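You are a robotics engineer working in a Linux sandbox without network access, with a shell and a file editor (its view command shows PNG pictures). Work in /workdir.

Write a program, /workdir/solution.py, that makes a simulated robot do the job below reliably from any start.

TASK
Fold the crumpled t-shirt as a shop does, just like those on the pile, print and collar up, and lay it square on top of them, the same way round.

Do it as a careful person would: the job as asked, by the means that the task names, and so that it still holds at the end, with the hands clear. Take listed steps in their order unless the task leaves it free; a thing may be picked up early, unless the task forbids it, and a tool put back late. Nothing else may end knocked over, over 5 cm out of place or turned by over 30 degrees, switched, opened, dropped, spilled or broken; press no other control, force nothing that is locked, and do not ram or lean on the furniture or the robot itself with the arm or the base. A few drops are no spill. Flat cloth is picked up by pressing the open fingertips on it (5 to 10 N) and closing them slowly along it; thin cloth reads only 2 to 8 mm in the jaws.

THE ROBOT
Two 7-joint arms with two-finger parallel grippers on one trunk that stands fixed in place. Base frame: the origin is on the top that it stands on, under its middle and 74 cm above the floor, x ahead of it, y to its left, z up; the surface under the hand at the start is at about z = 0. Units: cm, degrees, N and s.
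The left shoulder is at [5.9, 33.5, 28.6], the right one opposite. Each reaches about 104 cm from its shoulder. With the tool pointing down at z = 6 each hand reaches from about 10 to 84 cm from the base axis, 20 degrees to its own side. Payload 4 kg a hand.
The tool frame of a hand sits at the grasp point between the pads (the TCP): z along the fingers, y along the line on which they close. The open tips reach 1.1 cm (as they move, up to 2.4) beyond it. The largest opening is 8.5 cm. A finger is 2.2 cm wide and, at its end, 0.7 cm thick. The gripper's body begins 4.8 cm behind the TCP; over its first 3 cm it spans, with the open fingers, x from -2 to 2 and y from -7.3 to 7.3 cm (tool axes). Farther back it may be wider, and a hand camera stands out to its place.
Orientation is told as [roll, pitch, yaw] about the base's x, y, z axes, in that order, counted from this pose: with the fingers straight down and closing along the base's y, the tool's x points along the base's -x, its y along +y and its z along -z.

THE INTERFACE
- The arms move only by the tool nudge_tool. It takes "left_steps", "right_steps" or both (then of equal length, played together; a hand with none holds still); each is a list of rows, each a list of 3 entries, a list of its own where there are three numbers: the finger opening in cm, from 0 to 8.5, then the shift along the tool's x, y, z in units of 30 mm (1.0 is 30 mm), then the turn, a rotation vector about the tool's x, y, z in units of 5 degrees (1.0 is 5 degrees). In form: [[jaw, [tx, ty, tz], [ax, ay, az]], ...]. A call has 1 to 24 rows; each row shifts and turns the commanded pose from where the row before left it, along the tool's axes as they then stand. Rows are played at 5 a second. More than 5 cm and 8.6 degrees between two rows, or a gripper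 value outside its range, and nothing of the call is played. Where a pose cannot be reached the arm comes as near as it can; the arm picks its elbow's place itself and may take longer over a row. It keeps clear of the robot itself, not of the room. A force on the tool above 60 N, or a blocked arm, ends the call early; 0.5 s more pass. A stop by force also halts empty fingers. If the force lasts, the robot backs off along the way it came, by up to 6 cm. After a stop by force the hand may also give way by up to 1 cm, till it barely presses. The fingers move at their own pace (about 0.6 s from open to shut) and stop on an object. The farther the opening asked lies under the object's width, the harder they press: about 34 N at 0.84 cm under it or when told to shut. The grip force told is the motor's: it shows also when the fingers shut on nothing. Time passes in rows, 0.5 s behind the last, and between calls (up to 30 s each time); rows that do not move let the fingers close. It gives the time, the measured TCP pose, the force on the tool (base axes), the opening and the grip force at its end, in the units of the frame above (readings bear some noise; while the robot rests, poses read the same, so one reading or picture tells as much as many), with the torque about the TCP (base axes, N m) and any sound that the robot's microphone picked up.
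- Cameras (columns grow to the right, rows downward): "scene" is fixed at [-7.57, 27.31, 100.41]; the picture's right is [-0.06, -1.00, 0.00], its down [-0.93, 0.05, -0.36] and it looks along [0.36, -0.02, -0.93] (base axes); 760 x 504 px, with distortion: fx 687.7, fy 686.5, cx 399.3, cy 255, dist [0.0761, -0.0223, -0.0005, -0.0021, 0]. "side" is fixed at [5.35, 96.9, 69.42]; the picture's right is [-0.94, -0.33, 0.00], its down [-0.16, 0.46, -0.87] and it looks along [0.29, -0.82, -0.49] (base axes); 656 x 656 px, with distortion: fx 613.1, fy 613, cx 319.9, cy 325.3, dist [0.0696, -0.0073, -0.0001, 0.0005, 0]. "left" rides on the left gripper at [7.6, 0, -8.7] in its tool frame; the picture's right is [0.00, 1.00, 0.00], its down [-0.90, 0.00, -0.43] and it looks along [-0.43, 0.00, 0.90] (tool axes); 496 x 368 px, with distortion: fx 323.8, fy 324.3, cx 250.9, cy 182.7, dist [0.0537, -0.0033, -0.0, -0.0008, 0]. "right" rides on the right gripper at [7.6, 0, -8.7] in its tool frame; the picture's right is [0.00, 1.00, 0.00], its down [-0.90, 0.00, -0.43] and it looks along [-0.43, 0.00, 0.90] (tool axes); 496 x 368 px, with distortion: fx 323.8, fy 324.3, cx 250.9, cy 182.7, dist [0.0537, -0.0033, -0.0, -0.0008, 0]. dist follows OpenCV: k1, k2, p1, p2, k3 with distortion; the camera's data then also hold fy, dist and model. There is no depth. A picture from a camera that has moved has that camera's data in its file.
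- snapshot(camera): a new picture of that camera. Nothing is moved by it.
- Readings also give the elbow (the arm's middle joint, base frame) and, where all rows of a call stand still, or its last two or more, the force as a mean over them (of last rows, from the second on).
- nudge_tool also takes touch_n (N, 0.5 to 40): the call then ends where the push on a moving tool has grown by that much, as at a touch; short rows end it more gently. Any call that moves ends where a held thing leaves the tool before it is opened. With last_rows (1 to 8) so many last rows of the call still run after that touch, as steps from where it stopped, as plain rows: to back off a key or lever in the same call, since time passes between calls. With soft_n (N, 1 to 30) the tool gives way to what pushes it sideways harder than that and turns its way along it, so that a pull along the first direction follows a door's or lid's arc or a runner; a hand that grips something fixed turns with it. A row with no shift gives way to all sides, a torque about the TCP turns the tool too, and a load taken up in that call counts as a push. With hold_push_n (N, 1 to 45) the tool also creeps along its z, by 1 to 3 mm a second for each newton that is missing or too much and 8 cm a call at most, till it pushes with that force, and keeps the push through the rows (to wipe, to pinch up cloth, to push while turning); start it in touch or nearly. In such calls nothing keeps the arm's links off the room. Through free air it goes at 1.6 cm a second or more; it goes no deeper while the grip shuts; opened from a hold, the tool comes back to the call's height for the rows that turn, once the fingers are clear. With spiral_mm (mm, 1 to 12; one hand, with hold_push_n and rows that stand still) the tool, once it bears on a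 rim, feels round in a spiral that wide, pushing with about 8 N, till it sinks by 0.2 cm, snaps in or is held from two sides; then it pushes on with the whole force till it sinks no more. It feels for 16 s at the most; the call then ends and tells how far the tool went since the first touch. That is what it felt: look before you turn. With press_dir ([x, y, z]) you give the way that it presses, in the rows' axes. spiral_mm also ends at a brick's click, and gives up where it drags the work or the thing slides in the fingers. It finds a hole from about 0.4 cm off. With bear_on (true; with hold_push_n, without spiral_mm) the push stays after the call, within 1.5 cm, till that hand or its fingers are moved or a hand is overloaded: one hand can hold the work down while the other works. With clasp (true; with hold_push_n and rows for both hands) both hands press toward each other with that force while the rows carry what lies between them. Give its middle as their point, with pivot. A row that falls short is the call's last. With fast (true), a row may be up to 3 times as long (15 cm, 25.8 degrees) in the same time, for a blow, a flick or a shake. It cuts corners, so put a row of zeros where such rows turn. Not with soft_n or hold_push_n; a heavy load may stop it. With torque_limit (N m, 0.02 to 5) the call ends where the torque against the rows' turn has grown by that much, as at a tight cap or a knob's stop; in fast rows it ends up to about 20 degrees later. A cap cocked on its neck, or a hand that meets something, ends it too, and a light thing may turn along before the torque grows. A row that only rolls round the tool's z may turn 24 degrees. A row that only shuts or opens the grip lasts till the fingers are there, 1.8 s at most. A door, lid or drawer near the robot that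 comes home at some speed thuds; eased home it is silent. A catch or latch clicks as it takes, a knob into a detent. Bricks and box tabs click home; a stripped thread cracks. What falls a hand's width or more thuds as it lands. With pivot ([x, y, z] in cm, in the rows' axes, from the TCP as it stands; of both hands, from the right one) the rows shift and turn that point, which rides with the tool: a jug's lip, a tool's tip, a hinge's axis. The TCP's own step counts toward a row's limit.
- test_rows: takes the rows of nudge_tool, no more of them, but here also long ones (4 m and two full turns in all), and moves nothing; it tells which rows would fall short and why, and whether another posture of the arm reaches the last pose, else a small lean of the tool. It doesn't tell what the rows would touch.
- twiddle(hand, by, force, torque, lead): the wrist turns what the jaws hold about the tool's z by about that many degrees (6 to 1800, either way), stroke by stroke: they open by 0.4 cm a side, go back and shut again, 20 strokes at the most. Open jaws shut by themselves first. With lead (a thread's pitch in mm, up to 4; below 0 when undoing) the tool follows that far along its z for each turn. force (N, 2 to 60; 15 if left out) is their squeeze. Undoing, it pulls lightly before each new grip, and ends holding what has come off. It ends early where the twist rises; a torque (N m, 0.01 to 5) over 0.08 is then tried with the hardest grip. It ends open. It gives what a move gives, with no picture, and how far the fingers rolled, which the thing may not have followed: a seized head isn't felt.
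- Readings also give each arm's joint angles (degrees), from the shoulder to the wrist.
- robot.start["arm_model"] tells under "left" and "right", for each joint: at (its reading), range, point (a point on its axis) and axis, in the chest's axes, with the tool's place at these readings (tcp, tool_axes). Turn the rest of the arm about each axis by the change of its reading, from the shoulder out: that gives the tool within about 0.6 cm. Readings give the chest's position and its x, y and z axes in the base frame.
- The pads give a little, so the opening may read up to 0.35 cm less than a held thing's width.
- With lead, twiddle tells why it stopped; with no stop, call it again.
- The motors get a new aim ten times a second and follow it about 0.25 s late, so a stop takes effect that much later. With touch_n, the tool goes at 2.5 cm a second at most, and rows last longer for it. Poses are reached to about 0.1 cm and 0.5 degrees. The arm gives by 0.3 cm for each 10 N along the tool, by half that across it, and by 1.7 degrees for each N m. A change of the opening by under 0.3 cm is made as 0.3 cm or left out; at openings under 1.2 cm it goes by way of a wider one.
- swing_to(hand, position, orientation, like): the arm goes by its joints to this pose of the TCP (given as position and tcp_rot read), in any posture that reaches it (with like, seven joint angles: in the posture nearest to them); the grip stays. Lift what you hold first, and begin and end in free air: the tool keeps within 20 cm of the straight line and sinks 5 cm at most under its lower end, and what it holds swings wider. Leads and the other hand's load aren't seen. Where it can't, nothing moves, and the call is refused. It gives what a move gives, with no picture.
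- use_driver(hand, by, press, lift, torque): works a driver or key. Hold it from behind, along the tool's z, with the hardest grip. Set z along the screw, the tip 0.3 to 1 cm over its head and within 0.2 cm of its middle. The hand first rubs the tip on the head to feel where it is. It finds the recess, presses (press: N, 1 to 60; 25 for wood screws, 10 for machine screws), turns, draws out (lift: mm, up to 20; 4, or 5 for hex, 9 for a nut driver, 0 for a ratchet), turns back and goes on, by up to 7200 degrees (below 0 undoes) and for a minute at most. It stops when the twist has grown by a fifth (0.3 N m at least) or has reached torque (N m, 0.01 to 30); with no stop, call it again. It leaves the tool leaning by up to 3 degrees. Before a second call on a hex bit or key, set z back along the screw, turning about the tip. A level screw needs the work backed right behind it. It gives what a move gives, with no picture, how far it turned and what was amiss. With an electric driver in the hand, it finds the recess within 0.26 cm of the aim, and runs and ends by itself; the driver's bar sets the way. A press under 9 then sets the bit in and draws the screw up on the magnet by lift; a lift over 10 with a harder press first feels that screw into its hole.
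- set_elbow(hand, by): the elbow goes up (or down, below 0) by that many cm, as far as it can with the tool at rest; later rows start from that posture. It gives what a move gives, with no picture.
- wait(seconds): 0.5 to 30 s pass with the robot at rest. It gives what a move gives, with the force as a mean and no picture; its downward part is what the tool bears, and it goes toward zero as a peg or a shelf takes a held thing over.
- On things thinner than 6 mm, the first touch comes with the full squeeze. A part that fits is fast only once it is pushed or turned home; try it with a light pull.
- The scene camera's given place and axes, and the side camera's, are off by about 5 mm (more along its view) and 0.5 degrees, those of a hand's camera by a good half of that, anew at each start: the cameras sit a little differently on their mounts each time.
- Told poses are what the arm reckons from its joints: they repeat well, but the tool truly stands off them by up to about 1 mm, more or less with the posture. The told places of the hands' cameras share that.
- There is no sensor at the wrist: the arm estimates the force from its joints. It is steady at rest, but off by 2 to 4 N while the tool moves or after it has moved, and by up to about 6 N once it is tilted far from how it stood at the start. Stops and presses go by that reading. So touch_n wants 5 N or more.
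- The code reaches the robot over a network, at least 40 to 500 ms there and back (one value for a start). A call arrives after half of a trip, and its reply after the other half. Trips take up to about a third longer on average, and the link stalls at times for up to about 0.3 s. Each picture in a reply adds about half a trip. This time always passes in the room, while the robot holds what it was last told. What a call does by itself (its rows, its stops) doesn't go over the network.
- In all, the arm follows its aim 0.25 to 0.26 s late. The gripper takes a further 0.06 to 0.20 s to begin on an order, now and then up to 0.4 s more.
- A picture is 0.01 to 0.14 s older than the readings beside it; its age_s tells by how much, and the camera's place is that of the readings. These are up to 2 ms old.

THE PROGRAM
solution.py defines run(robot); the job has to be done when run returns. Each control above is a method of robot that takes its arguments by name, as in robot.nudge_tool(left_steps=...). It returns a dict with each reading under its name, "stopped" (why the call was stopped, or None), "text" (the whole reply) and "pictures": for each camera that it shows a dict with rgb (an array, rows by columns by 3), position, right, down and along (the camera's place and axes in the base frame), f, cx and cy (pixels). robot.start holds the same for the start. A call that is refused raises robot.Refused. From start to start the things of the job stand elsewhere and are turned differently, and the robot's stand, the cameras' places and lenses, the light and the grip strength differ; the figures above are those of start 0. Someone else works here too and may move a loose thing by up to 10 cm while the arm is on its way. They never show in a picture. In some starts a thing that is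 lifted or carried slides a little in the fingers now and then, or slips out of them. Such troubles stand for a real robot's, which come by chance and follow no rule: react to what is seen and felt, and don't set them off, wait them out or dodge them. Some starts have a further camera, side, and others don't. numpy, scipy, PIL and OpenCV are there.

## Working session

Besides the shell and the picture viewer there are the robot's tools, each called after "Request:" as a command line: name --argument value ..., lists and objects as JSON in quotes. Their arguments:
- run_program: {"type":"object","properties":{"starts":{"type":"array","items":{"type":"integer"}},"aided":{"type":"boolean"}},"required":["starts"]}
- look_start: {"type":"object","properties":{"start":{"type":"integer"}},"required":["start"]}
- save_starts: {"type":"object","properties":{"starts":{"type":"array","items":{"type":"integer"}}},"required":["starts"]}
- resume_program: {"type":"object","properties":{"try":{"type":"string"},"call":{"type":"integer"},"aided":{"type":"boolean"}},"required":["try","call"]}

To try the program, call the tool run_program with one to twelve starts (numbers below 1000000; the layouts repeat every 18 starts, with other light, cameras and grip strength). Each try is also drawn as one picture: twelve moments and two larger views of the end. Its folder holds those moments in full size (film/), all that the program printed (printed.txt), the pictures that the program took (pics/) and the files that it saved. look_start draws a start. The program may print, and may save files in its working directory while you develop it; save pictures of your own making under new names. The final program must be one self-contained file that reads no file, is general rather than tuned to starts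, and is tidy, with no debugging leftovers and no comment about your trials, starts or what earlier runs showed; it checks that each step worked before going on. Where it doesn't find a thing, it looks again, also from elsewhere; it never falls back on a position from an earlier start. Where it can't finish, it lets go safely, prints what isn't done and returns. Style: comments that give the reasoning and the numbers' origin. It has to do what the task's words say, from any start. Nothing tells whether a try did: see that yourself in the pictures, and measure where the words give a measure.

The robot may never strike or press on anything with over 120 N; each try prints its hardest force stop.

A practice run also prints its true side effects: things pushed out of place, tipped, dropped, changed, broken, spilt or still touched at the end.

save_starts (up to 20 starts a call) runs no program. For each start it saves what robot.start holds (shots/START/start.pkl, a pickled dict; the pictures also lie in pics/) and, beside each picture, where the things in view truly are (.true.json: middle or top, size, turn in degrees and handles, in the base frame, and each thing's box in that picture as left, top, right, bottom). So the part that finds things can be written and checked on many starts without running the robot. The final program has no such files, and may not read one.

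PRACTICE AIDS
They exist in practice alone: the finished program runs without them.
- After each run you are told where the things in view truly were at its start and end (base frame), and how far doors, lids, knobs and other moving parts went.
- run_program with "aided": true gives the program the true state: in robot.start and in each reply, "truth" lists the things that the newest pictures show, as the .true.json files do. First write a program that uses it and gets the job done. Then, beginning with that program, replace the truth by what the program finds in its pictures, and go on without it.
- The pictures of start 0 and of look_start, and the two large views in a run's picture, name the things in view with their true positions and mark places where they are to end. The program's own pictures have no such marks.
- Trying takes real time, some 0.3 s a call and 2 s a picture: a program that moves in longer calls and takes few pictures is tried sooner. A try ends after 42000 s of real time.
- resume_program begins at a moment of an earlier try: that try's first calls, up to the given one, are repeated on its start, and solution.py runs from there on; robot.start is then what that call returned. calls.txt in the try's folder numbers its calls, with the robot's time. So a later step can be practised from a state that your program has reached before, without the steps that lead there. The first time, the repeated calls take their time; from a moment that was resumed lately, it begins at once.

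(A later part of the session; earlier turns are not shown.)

```bash
cd /workdir && wc -l dev/*.py && cat dev/h_job.py
```

```text
   282 dev/a_base.py
   101 dev/b_room.py
   256 dev/c_plan.py
   130 dev/d_arms.py
    64 dev/e_eyes.py
   270 dev/f_find.py
   326 dev/g_cloth.py
   208 dev/g_packet.py
   349 dev/h_job.py
    39 dev/harness.py
    69 dev/lib0.py
    23 dev/r_state.py
    11 dev/x1.py
    36 dev/x2.py
    34 dev/x3.py
    33 dev/x4.py
    17 dev/x5.py
    24 dev/y1.py
    45 dev/y2.py
    25 dev/y3.py
     5 dev/y4.py
    33 dev/y5.py
    22 dev/y6.py
    50 dev/y_lib.py
  2452 total


# ---------------------------------------------------------------- choosing the next step

# How far out the side folds are pinched, at the shoulder and at the hem. They bulge to the pile's half width of 9.45 cm
# at the shoulders, where the folded sleeves push, and to a little less at the hem, which so stays hidden under them.
FOLD_AT = np.array([7.5, 7.8])
HALF_AT = -23.2  # where the cross fold is pinched: the pile's length below the collar, and the fold's own bend
SHOULDER_Y, HEM_Y = -3.4, -38.4


def note(*what):  #DBG
    pass  #DBG


def tip_lay(shirt, place):
    """By the one tip near this place; whatever then trails is a corner of the shirt."""
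    tip, into = shirt.tip_near(place)
    return Lay([tip + 2.8 * into], [bearing(into)], bearing(-into), 0,
               np.array([(-3, 2), (3, 2), (11, -22), (9, -43), (-9, -43), (-11, -22)]), flips=(False,), play=45, spare=6)


def corner_lay(shirt, places, span, reserve, depth):
    """By the two tips near these places, whichever corners they are."""
    tips, intos = zip(*(shirt.tip_near(p) for p in places))
    points = [tip + 2.8 * into for tip, into in zip(tips, intos)]
    half = (span + reserve) / 2
    shape = np.array([(-half, 1), (half, 1), (17, -8), (15, -depth), (-15, -depth), (-17, -8)])
    return Lay(points, [bearing(into) for into in intos], facing(points, shirt.centre), span, shape,
               reserve=reserve, splay=60, spare=max(depth - 34, 4))


class EdgeLay(Lay):
    """A lay by two points along one edge. `holds` tell for each where it is on the pattern, so that it is known
    how the shirt will lie, where it is on the table, and the bearing along which to close (None: across the edge)."""

    def __init__(self, fit, holds, span, flip=False, outline=PATTERN, **options):
        grips, points, closings = zip(*holds)
        out, self.grips = facing(points, fit.world(MIDDLE)), np.multiply(grips, (-1 if flip else 1, 1))
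        self.middle, self.normal = self.grips.mean(0), facing(self.grips, MIDDLE)
        super().__init__(points, [out if c is None else c for c in closings], out, span,
                         (outline - self.middle) @ turn2(self.normal - 90), flips=(flip,), spare=8,
                         lean=0 if flip else 22, **options)

    def frame(self, end, toward):
        collar = toward + 90 - self.normal
        return Frame(end - turn2(collar - 90) @ self.middle, collar)


def flat_hold(fit, x, y):
    return (x, y), fit.world((x, y)), None


def corner_hold(fit, corner, grip):
    tip, into = fit.shirt.tip_near(fit.world(corner), 5.5)
    return grip, tip + 2.8 * into, bearing(into)


def hem_hold(fit, side):
    return corner_hold(fit, (side * HALF_WIDTH, -LENGTH), (side * 14, -39))


def shoulder_open(fit, side):
    return fit.shown((side * 8, -0.3), (side * 13.5, -2.8), (side * 18, -5.8)) > 0.8


def side_lay(fit, side, flip):
    """By the hem's corner and the sleeve on one side. A flip folds the held edge over, which does least harm here."""
    if shoulder_open(fit, side):
        upper = flat_hold(fit, side * 17, -7.5)
    else:
        upper = corner_hold(fit, (side * 24, -10), (side * 21.5, -11))
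    return EdgeLay(fit, [upper, hem_hold(fit, side)], 30, flip, reserve=8)


ARMS_DOWN = np.clip(PATTERN, (-20, -99), (20, 99))  # the sleeves droop when the shirt hangs by an end


def hem_lay(fit, flip):
    """By both corners of the hem, which lets the neck fall open."""
    return EdgeLay(fit, [hem_hold(fit, s) for s in SIDES], 25, flip, ARMS_DOWN, reserve=7)


def shoulder_lay(fit):
    """By both shoulders, which lets the hem fall open."""
    xs = [s * np.clip(fit.side_at(s, -6) - 2.5, 6.5, 12) for s in SIDES]
    holds = [flat_hold(fit, x, fit.end_at(1, x) - 2.6) for x in xs]
    return EdgeLay(fit, holds, xs[1] - xs[0] + 0.4, outline=ARMS_DOWN, play=15)


def fold_line(fit, xs):
    """Where a side fold is pinched: just inside the shoulder seam and the hem."""
    return np.array([(xs[0], fit.end_at(1, xs[0]) - 2.8), (xs[1], fit.end_at(-1, xs[1]) + 2.8)])


def usual_fold_line(side):
    return np.c_[side * FOLD_AT, (SHOULDER_Y, HEM_Y)]


def folding_lay(fit, xs):
    """By a fold line: its flap hangs behind the body and ends up under it, and the other side falls open."""
    grips = fold_line(fit, xs)
    return EdgeLay(fit, [flat_hold(fit, *g) for g in grips], np.linalg.norm(grips[0] - grips[1]) + 0.4, play=15)


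def cross_line(middle=0.):
    return np.array([(middle + s * 6.4, HALF_AT) for s in SIDES])


def plan_opening(arms, lay):
    """Placed so that the first fold is in reach."""
    def merit(ends, toward):
        frame = lay.frame(ends, toward)
        return sum(0.5 * arms.room.ease.pair(*map(frame.world, usual_fold_line(s))) for s in SIDES)

    return lay.plan(arms, merit)


def plan_folding(arms, lay):
    """Placed so that the other two folds are possible."""
    room = arms.room
    later = [(usual_fold_line(-np.sign(lay.middle[0])), SIDE_TUCK), (cross_line(), HEM_TUCK)]

    def merit(ends, toward):
        return sum(room.ease.pair(*map(lay.frame(ends, toward).world, grips)) for grips, _ in later)

    def check(end, toward):
        tucks = [Tuck(lay.frame(end, toward), *fold) for fold in later]
        if not all(tuck.plan(room) for tuck in tucks):
            return np.inf
        return sum(tuck.carry.strain / 3 + 2 * max(0.8 - tuck.carry.slack, 0) for tuck in tucks)

    return lay.plan(arms, merit, check)


def plan_bunch(arms, lay):
    """Placed so that two hands can reach both ends of what trails."""
    return lay.plan(arms, lambda ends, toward: 2 * arms.room.ease.pair(ends, ends - 38 * heading(toward)))


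class Job:
    """Looks at the shirt, takes the step that its state calls for, and looks again.
    Each step returns the points at which the shirt is to be looked for next."""
    ROUNDS = 45  # from a heap to the pile takes about 10 without mishap
    REDO = 13  # the rounds that must be left to undo a bad fold and make it again
    MISHAPS = 8
    ATTEMPTS = 3  # at laying it on the pile
    CLIMBS = (Climb, OneHandClimb)
    LAY_WORTH = 8  # how much awkwardness of a plan weighs as much as one more lay

    def __init__(self, arms):
        self.arms, self.room = arms, arms.room
        self.steps, self.ends, self.used = [None], None, collections.Counter()
        self.rounds_left, self.attempts, self.at_pile = self.ROUNDS, 0, False
        self.undone = 'the shirt is not yet spread out, folded or on the pile'

    def look(self, points):
        arms = self.arms
        try:
            return see_shirt(arms, points)
        except Trouble:
            return see_shirt(arms, take_off(arms) if self.at_pile else
                             patch(survey(arms, [arms.picture('scene')], self.room.pile), 24))

    def run(self):
        arms, room, pictures, mishaps = self.arms, self.room, self.arms.robot.start['pictures'], 0
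        cams = [arms.mark(name, pictures[name]) for name in ('scene', 'side', 'left', 'right') if name in pictures]
        expected = patch(survey(arms, cams), 20)
        room.waiting = {h: drawn_in(room, h, arms.joints(h)) for h in HANDS}
        room.ease = Ease(room)
        while self.rounds_left:
            self.rounds_left -= 1
            try:
                expected = self.step(self.look(expected))
            except Trouble as trouble:
                note('TROUBLE', trouble)  #DBG
                mishaps += 1
                self.steps.append('mishap')
                if mishaps > self.MISHAPS:
                    raise
                put_down = free_hands(arms)
                expected = expected if put_down is None else put_down
            if expected is None:
                return
        raise Trouble('it would not lie well enough')

    def step(self, shirt):
        fit, self.at_pile = Fit(shirt), False
        if shirt.print and shirt.area < 620 and fit.end_at(-1, 0) > -29:
            packet = Packet(shirt)
            note('PACKET', packet.size.round(1), 'jut %.1f fill %.2f' % (packet.jutting, packet.filled), packet.disc.round(1), packet.fault(), [round(packet.side_at(1, y) + packet.side_at(-1, y), 1) for y in range(8, -10, -4)], self.room.pile.local(packet.origin).round(1), round(wrap(packet.collar - self.room.pile.collar)))  #DBG
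            self.used.clear()
            if not packet.fault() or self.rounds_left < self.REDO:
                return self.deliver(packet)
        elif shirt.print:
            expected = self.fold(fit)
            if expected is not None:
                return expected
        self.undone = 'the shirt is not yet spread out, folded or on the pile'
        return self.spread(Fit(shirt) if shirt.print else fit)

    def best_of(self, options):
        """Performs the best of the lays (further lays that it leaves to do, kind, lay, planner), if any can be
        planned. A kind that was used lately without getting on counts for less."""
        best = None
        for to_go, kind, lay, planner in sorted(options, key=lambda o: o[0] + self.used[o[1], o[2].flips]):
            handicap = self.LAY_WORTH * (to_go + self.used[kind, lay.flips])
            if handicap + 2 > (best[0] if best else 4.5 * self.LAY_WORTH):
                break
            if planner(self.arms, lay) and (best is None or handicap + lay.cost < best[0]):
                best = handicap + lay.cost, kind, lay
            note('  option', kind, to_go, getattr(lay, 'cost', None))  #DBG
        if best is None:
            return None
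        _, kind, lay = best
        note('LAY', kind, 'cost %.1f' % lay.cost, lay.end, round(lay.toward), 'flip', lay.flip, lay.carry.hands, 'strain %.1f slack %.1f' % (lay.carry.strain, lay.carry.slack))  #DBG
        self.used[kind, lay.flips] += 1
        held = lay.perform(self.arms)
        note('held', held)  #DBG
        self.steps.append(kind if held else 'slip')
        self.ends = lay.ends
        return lay.expected

    def spread(self, fit):
        """One step toward a shirt that lies open and face up."""
        shirt, kind, ends = fit.shirt, self.steps[-1], self.ends
        hull = cv2.convexHull(shirt.outline.astype(np.float32))[:, 0]
        options = self.edge_lays(fit) if shirt.print or (shirt.area > 700 and fit.agreement > 0.3) else []
        if kind == 'tip':
            far = hull[np.linalg.norm(hull - ends[0], axis=1).argmax()]
            options.append((2, 'pair', corner_lay(shirt, [ends[0], far], 40, 2, 31), lambda arms, lay: lay.plan(arms)))
        elif kind in ('pair', 'apex'):
            # What hung lowest between two corners is a third one.
            apex = hull[abs((hull - ends[0]) @ turn2(90) @ unit(ends[1] - ends[0])).argmax()]
            options += [(3, 'apex', corner_lay(shirt, [apex, end], 30, 6, 43), lambda arms, lay: lay.plan(arms)) for end in ends]
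        if shirt.area > 700:
            apart = np.linalg.norm(hull[:, None] - hull, axis=-1)
            widest = hull[list(np.unravel_index(apart.argmax(), apart.shape))]
            options.append((3.2, 'pair', corner_lay(shirt, widest, 40, 2, 31), lambda arms, lay: lay.plan(arms)))
        expected = self.best_of(options)
        for place in sorted(hull, key=lambda p: -np.linalg.norm(p - shirt.centre))[::3]:
            if expected is None:
                self.used.clear()
                expected = self.best_of([(0, 'tip', tip_lay(shirt, place), plan_bunch)])
        if expected is None:
            raise Trouble('no corner of the shirt is within reach')
        return expected

    def edge_lays(self, fit):
        """Hanging pulls out the folds that run along the held edge, so it is best held opposite to them."""
        up = fit.face_up()
        sides = [s for s in SIDES if fit.shown((s * HALF_WIDTH, -20), (s * HALF_WIDTH, 3 - LENGTH), within=1.8) > 0.7]
        neck = fit.shown((-9, -0.7), (-5.2, 1), (0, 0), (5.2, 1), (9, -0.7), within=1.8) > 0.85
        hem = fit.shown((-11, -LENGTH), (11, -LENGTH), within=2.2) > 0.8
        note('OPEN agreement %.2f' % fit.agreement, 'up', up, 'sides', sides, 'neck', neck, 'hem', hem)  #DBG
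        options = []
        for s in sides:
            to_go, kind = (0.3, 'flank') if shoulder_open(fit, s) else (0.5 if neck and hem else 1, 'side')
            options.append((to_go + 0.3 * (not up), kind, side_lay(fit, s, not up)))
        if hem:
            options.append((2 if not up else 1.6 if neck else 0.2, 'hem', hem_lay(fit, not up)))
        if fit.shirt.print or (neck and up):
            options.append((2.2 if not neck else 1.2 if hem else 0.8, 'shoulders', shoulder_lay(fit)))
        return [option + (plan_opening,) for option in options]

    def fold(self, fit):
        """One folding step for a shirt whose print shows; None if it does not lie well enough for any."""
        narrow = [s for s in SIDES if all(4 < fit.side_at(s, y) < 12 for y in range(-6, -37, -3))]
        folds = fit.square_up(narrow) if narrow else {}
        skew = abs(wrap(fit.collar - fit.shirt.print[1]))

        def whole(side):
            return (-2.8 < fit.end_at(1, 0) < 2.5 and -1.6 < fit.end_at(1, 6 * side) < 2.5
                    and all(abs(fit.end_at(-1, x) + LENGTH) < 3.5 for x in (0, 6 * side)))

        folded = [s for s in narrow if skew < 8 and 6 < folds[s].min() and folds[s].max() < 10.6 and whole(s)]
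        flat = [s for s in SIDES if min(fit.side_at(s, y) for y in range(-5, -37, -3)) > 12.5 and whole(s)]
        note('FOLD?', 'folded', folded, 'flat', flat, 'skew %.1f' % skew, [np.round([fit.side_at(s, y) for y in range(-5, -39, -3)], 1).tolist() for s in SIDES], np.round([[fit.end_at(e, x) for x in (-8.5, -6, 0, 6, 8.5)] for e in (1, -1)], 1).tolist())  #DBG
        if len(folded) == 2:
            grips = cross_line((folds[1][5:7] - folds[-1][5:7]).mean() / 2)
            self.undone = 'the shirt is folded lengthwise only, and not on the pile'
            if self.tuck(Tuck(fit, grips, HEM_TUCK), 4):
                return patch(fit.world((0, -14)), 16, 2)
        elif folded and flat:
            # The second fold makes up half of what the first is off.
            off = np.array([folds[folded[0]][:3].mean(), folds[folded[0]][-3:].mean()]) - FOLD_AT
            grips = fold_line(fit, flat[0] * (FOLD_AT - np.clip(off / 2, -0.6, 0.6)))
            if self.tuck(Tuck(fit, grips, SIDE_TUCK), 3.5):
                return patch(fit.world(MIDDLE), 24)
        if self.steps[-2:] == ['fold', 'fold']:  # what hanging by the side has not opened twice, it will not
            return None
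        lines = [s * FOLD_AT for s in flat] or [s * (folds[s][[0, -1]] - 2) for s in folded]
        return self.best_of([(0, 'fold', folding_lay(fit, xs), plan_folding) for xs in lines])

    def tuck(self, tuck, opening):
        if not (tuck.plan(self.room, tries=6) and self.arms.find_ways(tuck.carry.approach) is not None):
            return False
        note('TUCK', tuck.carry.hands, 'strain %.1f slack %.1f' % (tuck.carry.strain, tuck.carry.slack))  #DBG
        self.steps.append('tuck')
        carry_out(self.arms, tuck.carry, tuck.out, opening)
        return True

    def deliver(self, packet):
        """One step toward the top of the pile; None when the shirt lies there as it should."""
        arms, room, length = self.arms, self.room, packet.size[1]
        self.undone = 'the shirt is folded, but not on the pile'
        if in_berth(room.pile, packet):
            note_pile(room, self.pile_picture(0))
        for kind in self.CLIMBS:
            climb = kind(packet, length)
            if in_berth(room.pile, packet) and climb.plan(room, tries=8) and arms.find_ways(climb.carry.approach) is not None:
                note('CLIMB', climb.carry.hands, 'strain %.1f slack %.1f' % (climb.carry.strain, climb.carry.slack), [t.leans[[0, -1]].round().tolist() for t in climb.carry.tracks])  #DBG
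                return self.stack(climb, packet)
            for berth in berths(room, length)[:14]:
                if kind(berth, length).plan(room):
                    return patch(slide(arms, sliding_course(room, packet, berth)), 16, 2)
        raise Trouble('no hand can reach over the pile')

    def pile_picture(self, above):
        pile = self.room.pile
        return look_at(self.arms, patch(pile.centre, 16, pile.top + above), heights=(38, 44))

    def stack(self, climb, packet):
        arms, carry, pile = self.arms, climb.carry, self.room.pile
        if not pinch(arms, carry, climb.opening):
            let_go(arms, carry.hands)
            return patch(packet.origin, 16, 2)
        self.at_pile = True
        arms.must_play(carry.paths(1), stride=3)
        if holding(arms, carry.hands) != carry.hands:
            return free_hands(arms)
        climb.release(arms)
        self.attempts += 1
        fault = fault_on_pile(pile, self.pile_picture(2)) or packet.fault()
        note('FAULT', fault)  #DBG
        if fault and (self.attempts >= self.ATTEMPTS or self.rounds_left < self.REDO):
            print('Not done: the shirt is on the pile, but %s.' % fault)
        elif fault:
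            return take_off(arms)
        return None


def run(robot):
    job = Job(Arms(robot, Room()))
    try:
        job.run()
    except (Trouble, robot.Refused) as trouble:
        print('Not done: %s (%s).' % (job.undone, trouble))
        free_hands(job.arms)
```

```bash
cd /workdir && cat dev/a_base.py dev/b_room.py
```

```text
import collections
import itertools
import re

import cv2
import numpy as np
from scipy import ndimage
from scipy.optimize import minimize
from scipy.sparse.csgraph import dijkstra
from scipy.spatial import cKDTree
from scipy.spatial.transform import Rotation

HANDS = ('left', 'right')
OTHER = {'left': 'right', 'right': 'left'}
SIDES = (-1, 1)
UP = np.array([0., 0., 1.])


class Trouble(Exception):
    """A step could not be planned, or did not go as planned."""


# ---------------------------------------------------------------- geometry

def unit(v):
    v = np.asarray(v, float)
    return v / np.maximum(np.linalg.norm(v, axis=-1, keepdims=True), 1e-9)


def heading(deg):
    return np.array([np.cos(np.radians(deg)), np.sin(np.radians(deg))])


def bearing(v):
    return np.degrees(np.arctan2(v[1], v[0]))


def wrap(deg):
    return (deg + 180) % 360 - 180


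def turn2(deg):
    c, s = heading(deg)
    return np.array([[c, -s], [s, c]])


def at(xy, z):
    return np.array([xy[0], xy[1], z], float)


def facing(pair, inside):
    """The bearing that the edge through two points faces, away from the point `inside`."""
    out = bearing(pair[1] - pair[0]) + 90
    return out + 180 * ((inside - np.mean(pair, 0)) @ heading(out) > 0)


class Frame:
    """Axes on the table whose y points to a shirt's collar; `outline` is the shirt's, in these axes."""
    outline = None

    def __init__(self, origin, collar):
        self.origin, self.collar, self.axes = origin, collar, turn2(collar - 90)

    def world(self, xy):
        return self.origin + np.asarray(xy, float) @ self.axes.T

    def local(self, xy):
        return (xy - self.origin) @ self.axes

    def side_at(self, side, y):
        """How far out the cloth reaches on this side (1 or -1) at this y."""
        near = self.outline[abs(self.outline[:, 1] - y) < 1]
        return (side * near[:, 0]).max() if len(near) else 0.

    def end_at(self, end, x):
        """The y that the cloth reaches at this x, toward the collar (1) or the hem (-1)."""
        near = self.outline[abs(self.outline[:, 0] - x) < 1]
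        return end * (end * near[:, 1]).max() if len(near) else -20.


def about(axis, deg):
    """Rotation matrices about base axis 0, 1 or 2; deg may be an array."""
    a = np.radians(np.asarray(deg, float))
    i, j = (axis + 1) % 3, (axis + 2) % 3
    R = np.zeros(a.shape + (3, 3))
    R[..., axis, axis] = 1
    R[..., i, i] = R[..., j, j] = np.cos(a)
    R[..., j, i] = np.sin(a)
    R[..., i, j] = -np.sin(a)
    return R


TOOL_DOWN = np.diag([-1., 1., -1.])


def tool(yaw, pitch=0., roll=0.):
    """Tool axes for told angles. At pitch 0 the hand's camera looks toward the yaw;
    a positive pitch tips the fingers toward the camera's side."""
    return about(2, yaw) @ about(1, pitch) @ about(0, roll) @ TOOL_DOWN


def told_angles(R):
    return Rotation.from_matrix(R @ TOOL_DOWN).as_euler('xyz', degrees=True)


def turn_between(A, B):
    return Rotation.from_matrix(A.T @ B).as_rotvec(degrees=True)


# ---------------------------------------------------------------- cameras

def project(cam, points):
    """Pixels of base-frame points; far outside the picture for what the lens cannot see."""
    d = np.asarray(points, float) - cam['position']
    depth = d @ cam['along']
    x, y = (d @ cam[k] / np.maximum(depth, 1e-3) for k in ('right', 'down'))
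    k1, k2, p1, p2, k3 = cam.get('dist', np.zeros(5))
    r2 = np.minimum(x * x + y * y, 2.0)
    gain = 1 + r2 * (k1 + r2 * (k2 + r2 * k3))
    u = x * gain + 2 * p1 * x * y + p2 * (r2 + 2 * x * x)
    v = y * gain + 2 * p2 * x * y + p1 * (r2 + 2 * y * y)
    pixel = np.stack([cam['cx'] + cam['f'] * u, cam['cy'] + cam.get('fy', cam['f']) * v], -1)
    return np.where(((depth < 1) | (r2 >= 2.0))[..., None], -1e4, pixel)


def on_plane(cam, pixels, z):
    """Where the rays through these pixels meet the level z."""
    K = np.array([[cam['f'], 0, cam['cx']], [0, cam.get('fy', cam['f']), cam['cy']], [0, 0, 1]])
    xy = cv2.undistortPoints(np.asarray(pixels, float).reshape(-1, 1, 2), K,
                             np.asarray(cam.get('dist', np.zeros(5)), float)).reshape(-1, 2)
    ray = xy[:, :1] * cam['right'] + xy[:, 1:] * cam['down'] + cam['along']
    reach = (z - cam['position'][2]) / np.minimum(ray[:, 2], -0.05)
    return (cam['position'] + ray * reach[:, None])[:, :2]


class Chart:
    """A square map of a level plane; its columns run along `angle`, its rows 90 degrees on."""

    def __init__(self, centre, half, scale, angle=0.):
        self.centre, self.scale, self.axes = np.asarray(centre, float), scale, turn2(angle)
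        self.n = int(2 * half * scale)

    def world(self, pixels):
        return self.centre + (np.asarray(pixels) - (self.n - 1) / 2) / self.scale @ self.axes.T

    def pixel(self, xy):
        return (np.asarray(xy) - self.centre) @ self.axes * self.scale + (self.n - 1) / 2

    def cells(self):
        return self.world(np.stack(np.meshgrid(np.arange(self.n), np.arange(self.n)), -1))

    def warp(self, cam, z, *images):
        xy = self.cells()
        uv = project(cam, np.dstack([xy, np.full(xy.shape[:2], z)])).astype(np.float32)
        return [cv2.remap(np.asarray(im, np.float32), uv[..., 0], uv[..., 1], cv2.INTER_LINEAR) for im in images]

    def fill(self, polygon):
        out = np.zeros((self.n, self.n), np.uint8)
        cv2.fillPoly(out, [np.round(self.pixel(polygon) * 16).astype(np.int32)], 1, shift=4)
        return out > 0

    def read(self, image, xy):
        p = self.pixel(xy)
        return ndimage.map_coordinates(np.asarray(image, np.float32), [p[..., 1], p[..., 0]], order=1, mode='nearest')


def disc(radius):
    r = max(1, int(round(radius)))
    return cv2.getStructuringElement(cv2.MORPH_ELLIPSE, (2 * r + 1, 2 * r + 1))


def grow(mask, radius):
    return cv2.dilate(mask.astype(np.uint8), disc(radius)) > 0


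def shrink(mask, radius):
    return cv2.erode(mask.astype(np.uint8), disc(radius)) > 0


# ---------------------------------------------------------------- the robot's body

# Link lengths as read off robot.start['arm_model']; its side offsets (under 1 cm) are left to the margins.
SHOULDER = {'left': np.array([6., 33., 28.6]), 'right': np.array([6., -33., 28.6])}
MIRROR = {'left': 1, 'right': -1}
UPPER_ARM, FOREARM, WRIST_TO_TCP = 42.1, 31.4, 31.0
JOINT_LIMIT = np.array([175, 126, 175, 145, 175, 117, 175])
LENS = np.array([7.6, 0., -8.7])
LENS_PITCH = 25.5  # the pitch at which a hand's camera looks straight down
# Balls (x, y, z, radius) that cover the hand, in tool axes: fingers, knuckles, body, camera, wrist module.
HAND_BALLS = np.array([[0, 2, -1, 2.2], [0, -2, -1, 2.2], [0, 4, -6, 3.4], [0, -4, -6, 3.4], [0, 0, -11, 4.8],
                       [8, 0, -9.5, 2.8], [0, 0, -16, 4.6], [5.5, 2.5, -16, 3], [5.5, -2.5, -16, 3],
                       [0, 0, -21, 4.6], [0, 0, -26, 4.8], [0, 0, -31, 6]])
FEET = np.array([(6, 33, 5), (6, -33, 5), (0, 0, 5.5), (-6, 0, 4)])  # x, y and radius of what stands on the table
# Balls that cover the camera mast between the arms, as triangulated from the fixed cameras.
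MAST = np.array([[1.5, 0, 5, 6], [-6, 0, 7, 6], [-12, 0, 78, 9]]
                + [[0.5 - 0.22 * z, 0, z, 3] for z in range(12, 76, 4)])


def forward(hand, q):
    """Elbow, wrist and tool axes for joint angles q[..., 7]."""
    q, s = np.asarray(q, float), MIRROR[hand]
    R = about(2, -s * q[..., 0]) @ about(1, q[..., 1])
    elbow = SHOULDER[hand] + UPPER_ARM * R[..., 2]
    R = R @ about(2, s * q[..., 2]) @ about(1, q[..., 3])
    wrist = elbow + FOREARM * R[..., 2]
    return elbow, wrist, R @ about(2, s * q[..., 4]) @ about(1, q[..., 5]) @ about(2, s * q[..., 6] + 180)


def inverse(hand, p, R):
    """Joint angles with the elbow up, the posture the arm itself keeps to; NaN out of reach."""
    s = MIRROR[hand]
    w = p - WRIST_TO_TCP * R[..., 2] - SHOULDER[hand]
    azimuth = np.degrees(np.arctan2(w[..., 1], w[..., 0]))
    span = np.linalg.norm(w, axis=-1)
    with np.errstate(invalid='ignore'):
        bend = np.arccos((span ** 2 - UPPER_ARM ** 2 - FOREARM ** 2) / (2 * UPPER_ARM * FOREARM))
    lean = np.arccos(w[..., 2] / span) - np.arctan2(FOREARM * np.sin(bend), UPPER_ARM + FOREARM * np.cos(bend))
    W = np.swapaxes(about(2, azimuth) @ about(1, np.degrees(lean + bend)), -1, -2) @ R
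    wrist = np.degrees([np.arctan2(W[..., 1, 2], W[..., 0, 2]), np.arccos(np.clip(W[..., 2, 2], -1, 1)),
                        np.arctan2(-W[..., 2, 1], W[..., 2, 0])])
    return np.stack([-s * azimuth, np.degrees(lean), 0 * span, np.degrees(bend),
                     s * wrist[0], wrist[1], s * wrist[2]], -1)


def drifted(hand, planned):
    """The postures in which the arm really goes through the poses of these: it changes its joints as little as
    it can, so the elbow lags behind the hand's swing by up to 25 cm."""
    q, taken = planned[0], [planned[0]]
    for a, b in zip(planned, planned[1:]):
        for goal in a + np.outer((0.33, 0.67, 1, 1), b - a):
            _, wrist, R = forward(hand, np.vstack([goal, q, q + 0.01 * np.eye(7)]))
            place = np.c_[wrist, WRIST_TO_TCP * R.reshape(-1, 9)]
            q = q + np.linalg.lstsq((place[2:] - place[1]).T / 0.01, place[0] - place[1], rcond=0.01)[0]
        taken.append(q)
    return np.array(taken)


def arm_balls(hand, q):
    """Balls [..., n, 4] that cover the moving links; the hand's come last."""
    elbow, wrist, R = forward(hand, q)
    shoulder = np.broadcast_to(SHOULDER[hand], elbow.shape)
    links = [shoulder + t * (elbow - shoulder) for t in np.linspace(0.16, 1, 7)]
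    links += [elbow + t * (wrist - elbow) for t in (0.2, 0.4, 0.6, 0.8)]
    tcp = wrist + WRIST_TO_TCP * R[..., 2]
    centres = np.concatenate([np.stack(links, -2), tcp[..., None, :] + HAND_BALLS[:, :3] @ np.swapaxes(R, -1, -2)], -2)
    radii = np.r_[6, 5.2, 5, 5, 5, 5.5, 7, 5.5, 5, 5, 5, HAND_BALLS[:, 3]]
    return np.concatenate([centres, np.broadcast_to(radii[:, None], centres.shape[:-1] + (1,))], -1)


def column_balls(hand):
    return np.array([[*SHOULDER[hand][:2], z, r] for z, r in ((3, 5), (9, 5), (15, 5), (21, 5.5), (28, 7))])


def gap_between(a, b):
    """The narrowest gap between two sets of balls."""
    d = np.linalg.norm(a[..., :, None, :3] - b[..., None, :, :3], axis=-1) - a[..., :, None, 3] - b[..., None, :, 3]
    return d.min((-1, -2))


def hidden_by_robot(cam, name, joints):
    """The pixels of a picture that the robot covers."""
    h, w = cam['rgb'].shape[:2]
    mask = np.zeros((h, w), np.uint8)
    balls = [MAST] + [column_balls(k) for k in HANDS]
    for k in HANDS:
        arm = arm_balls(k, joints[k])
        balls.append(arm[:-len(HAND_BALLS)] if k == name else arm)
    balls = np.vstack(balls)
    shell = unit([d for d in itertools.product((-1, 0, 1), repeat=3) if any(d)])
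    for outline in project(cam, balls[:, None, :3] + shell * (balls[:, None, 3:] + 1.5)):
        outline = outline[outline[:, 0] > -5e3]
        if len(outline) > 2:
            cv2.fillConvexPoly(mask, cv2.convexHull(outline.astype(np.int32)), 1)
    if name in HANDS:
        # The hand's own open fingers: blocks from 4 cm out, and from just beyond their tips back.
        for side in (-1, 1):
            block = np.array(list(itertools.product((-1.25, 1.3), (4.05 * side, 5.5 * side), (1.3, -4.5)))) - LENS
            view = dict(cam, position=np.zeros(3), right=np.array([0, 1., 0]),
                        down=np.array([-.902, 0, -.431]), along=np.array([-.431, 0, .902]))
            outline = np.vstack([project(view, block), [[w / 2 + side * w * 0.6, h * 0.9], [w / 2 + side * w * 0.6, h * 1.2]]])
            cv2.fillConvexPoly(mask, cv2.convexHull(outline.astype(np.int32)), 1)
    return mask > 0


# ---------------------------------------------------------------- the room

def cloth_pixels(rgb):
    """Teal and the print's blue. The table is grey and the wall brown, so neither lacks this much red."""
    r, g, b = np.moveaxis(cv2.GaussianBlur(np.asarray(rgb, np.float32), (0, 0), 0.7), -1, 0)
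    return ((g + b) / 2 - r > 0.24 * np.maximum(g, b) + 3) & (b > 0.75 * g)


class Room:
    """The table top as a rectangle, and which of its sides have a wall, voted from every picture so far."""

    def __init__(self):
        self.chart = Chart((10, 0), 130, 1.0)
        self.seen, self.alike, self.joined, self.wood = np.zeros((4, self.chart.n, self.chart.n))
        # The robot stands on the table, so the strip that joins its three feet is table.
        self.feet = np.array([[x + dx, y + dy] for x, y in ((6, 33), (6, -33), (0, 0))
                              for dx, dy in ((3, 0), (-3, 0), (0, 3), (0, -3))], float)
        self.top = self.chart.fill(cv2.convexHull(self.feet.astype(np.float32))[:, 0])
        self.pile, self.ease, self.waiting = None, None, {h: drawn_in(self, h) for h in HANDS}
        self.shaded = np.linalg.norm(self.chart.cells()[:, :, None] - self.feet, axis=-1).min(-1) < 6

    def add(self, cam):
        """Vote for the cells that are smooth and of the table's colour, and against the others."""
        rgb = cv2.GaussianBlur(cam['rgb'].astype(np.float32), (0, 0), 1.5) + 2
        light = np.log(rgb.mean(-1))
        rough = np.hypot(cv2.Sobel(light, -1, 1, 0), cv2.Sobel(light, -1, 0, 1)) / 8
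        cloth = cloth_pixels(cam['rgb'])
        rgb, rough, free, cloth = self.chart.warp(cam, 0, rgb, cv2.dilate(rough, disc(1)), ~cam['hidden'], cloth)
        free = (free > 0.99) & ~grow(cloth > 0.2, 4) & ~self.shaded
        sample = free & self.top
        if sample.sum() < 40:
            return
        tint = np.log(np.maximum(rgb, 1) / np.median(rgb[sample], 0))
        light, warmth = tint.mean(-1), tint[..., 0] - tint[..., 2]
        alike = (abs(warmth) < 0.055) & (light > -0.35) & (light < 0.3) & (rough < 0.012)
        # Grey flagstones have the table's colour, but an edge always parts them from it.
        parts = ndimage.label(alike & free)[0]
        self.joined += np.isin(parts, parts[sample & alike])
        self.alike += free & alike
        self.seen += free
        self.wood += free * ((warmth > 0.13) & (light < -0.3))

    def fit(self):
        """The rectangle round the feet that gathers the most votes; unseen cells count slightly against."""
        score = np.select([self.seen == 0, 2 * self.alike < self.seen, self.joined > 0], [-0.05, -8, 1], 0.3)
        best = max(self._fit_at(score, a) for a in range(0, 90, 3))
        _, self.angle, lo, hi = max(self._fit_at(score, best[1] + a) for a in np.arange(-2, 2.1, 0.5))
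        self.axes, self.lo, self.hi = turn2(self.angle), np.array(lo), np.array(hi)
        self.corners = np.array([lo, (hi[0], lo[1]), hi, (lo[0], hi[1])]) @ self.axes.T
        self.top |= shrink(self.chart.fill(self.corners), 3) & (score > 0)
        self.sides = [(s * self.axes[:, k], s * bound[k]) for k in (0, 1) for s, bound in ((-1, lo), (1, hi))]
        cells = self.chart.cells()
        wood = []
        for i, (normal, offset) in enumerate(self.sides):
            k = 1 - i // 2
            beyond, along = cells @ normal - offset, cells @ self.axes[:, k]
            strip = (beyond > 2) & (beyond < 14) & (along > lo[k]) & (along < hi[k])
            wood.append((self.wood[strip].sum() + 30) / (self.seen[strip].sum() + 50))
        # The table is pushed up to the wall with its woodiest long side; a sign on that wall is flush with the
        # edge. Any other side that may have a wall beyond it gets 15 cm of air.
        k = int(np.argmin(self.hi - self.lo))
        self.back = 2 * k + int(wood[2 * k + 1] > wood[2 * k])
        self.walls = [(normal, offset + (1 if i == self.back else 15)) for i, (normal, offset) in enumerate(self.sides)
                      if i == self.back or (wood[i] > 0.45 and i // 2 != k)]

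    def _fit_at(self, score, angle):
        turned = Chart((0, 0), 130, 1.0, angle)
        total = cv2.integral(self.chart.read(score, turned.cells()).astype(np.float64))
        feet = turned.pixel(self.feet).astype(int)
        (u0, v0), (u1, v1) = feet.min(0), feet.max(0)
        a, b, c, d = u0, u1, v0, v1
        for _ in range(5):
            run = total[d] - total[c]
            a, b = np.argmin(run[:u0 + 1]), u1 + np.argmax(run[u1:])
            run = total[:, b] - total[:, a]
            c, d = np.argmin(run[:v0 + 1]), v1 + np.argmax(run[v1:])
        half = turned.n / 2
        return run[d] - run[c], angle, (a - half, c - half), (b - half, d - half)

    def clearance(self, balls):
        """How far balls [..., n, 4] keep from the walls, the table and the pile."""
        xy, z, r = balls[..., :2], balls[..., 2], balls[..., 3]
        gap = z - r + 1
        for normal, offset in self.walls:
            gap = np.minimum(gap, offset - xy @ normal - r)
        if self.pile:
            outside = np.maximum(abs(self.pile.local(xy)) - self.pile.size / 2, 0)
            gap = np.minimum(gap, np.sqrt((outside ** 2).sum(-1) + np.maximum(z - self.pile.top, 0) ** 2) - r + 1)
        return gap.min(-1)

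    def elbow_room(self, xy):
        """How far points on the table lie from the robot's feet, the pile and the wall; and from the open edges."""
        blocked = self.sides[self.back][1] + 5 - xy @ self.sides[self.back][0]  # the wall itself stands about 5 cm off
        for x, y, r in FEET:
            blocked = np.minimum(blocked, np.linalg.norm(xy - (x, y), axis=-1) - r)
        if self.pile:
            blocked = np.minimum(blocked, self.pile.distance(xy))
        # The fitted rectangle is about 1 cm shy of each true edge, whose blur votes against it.
        return blocked, np.min([offset + 1 - xy @ normal for normal, offset in self.sides], 0)
```

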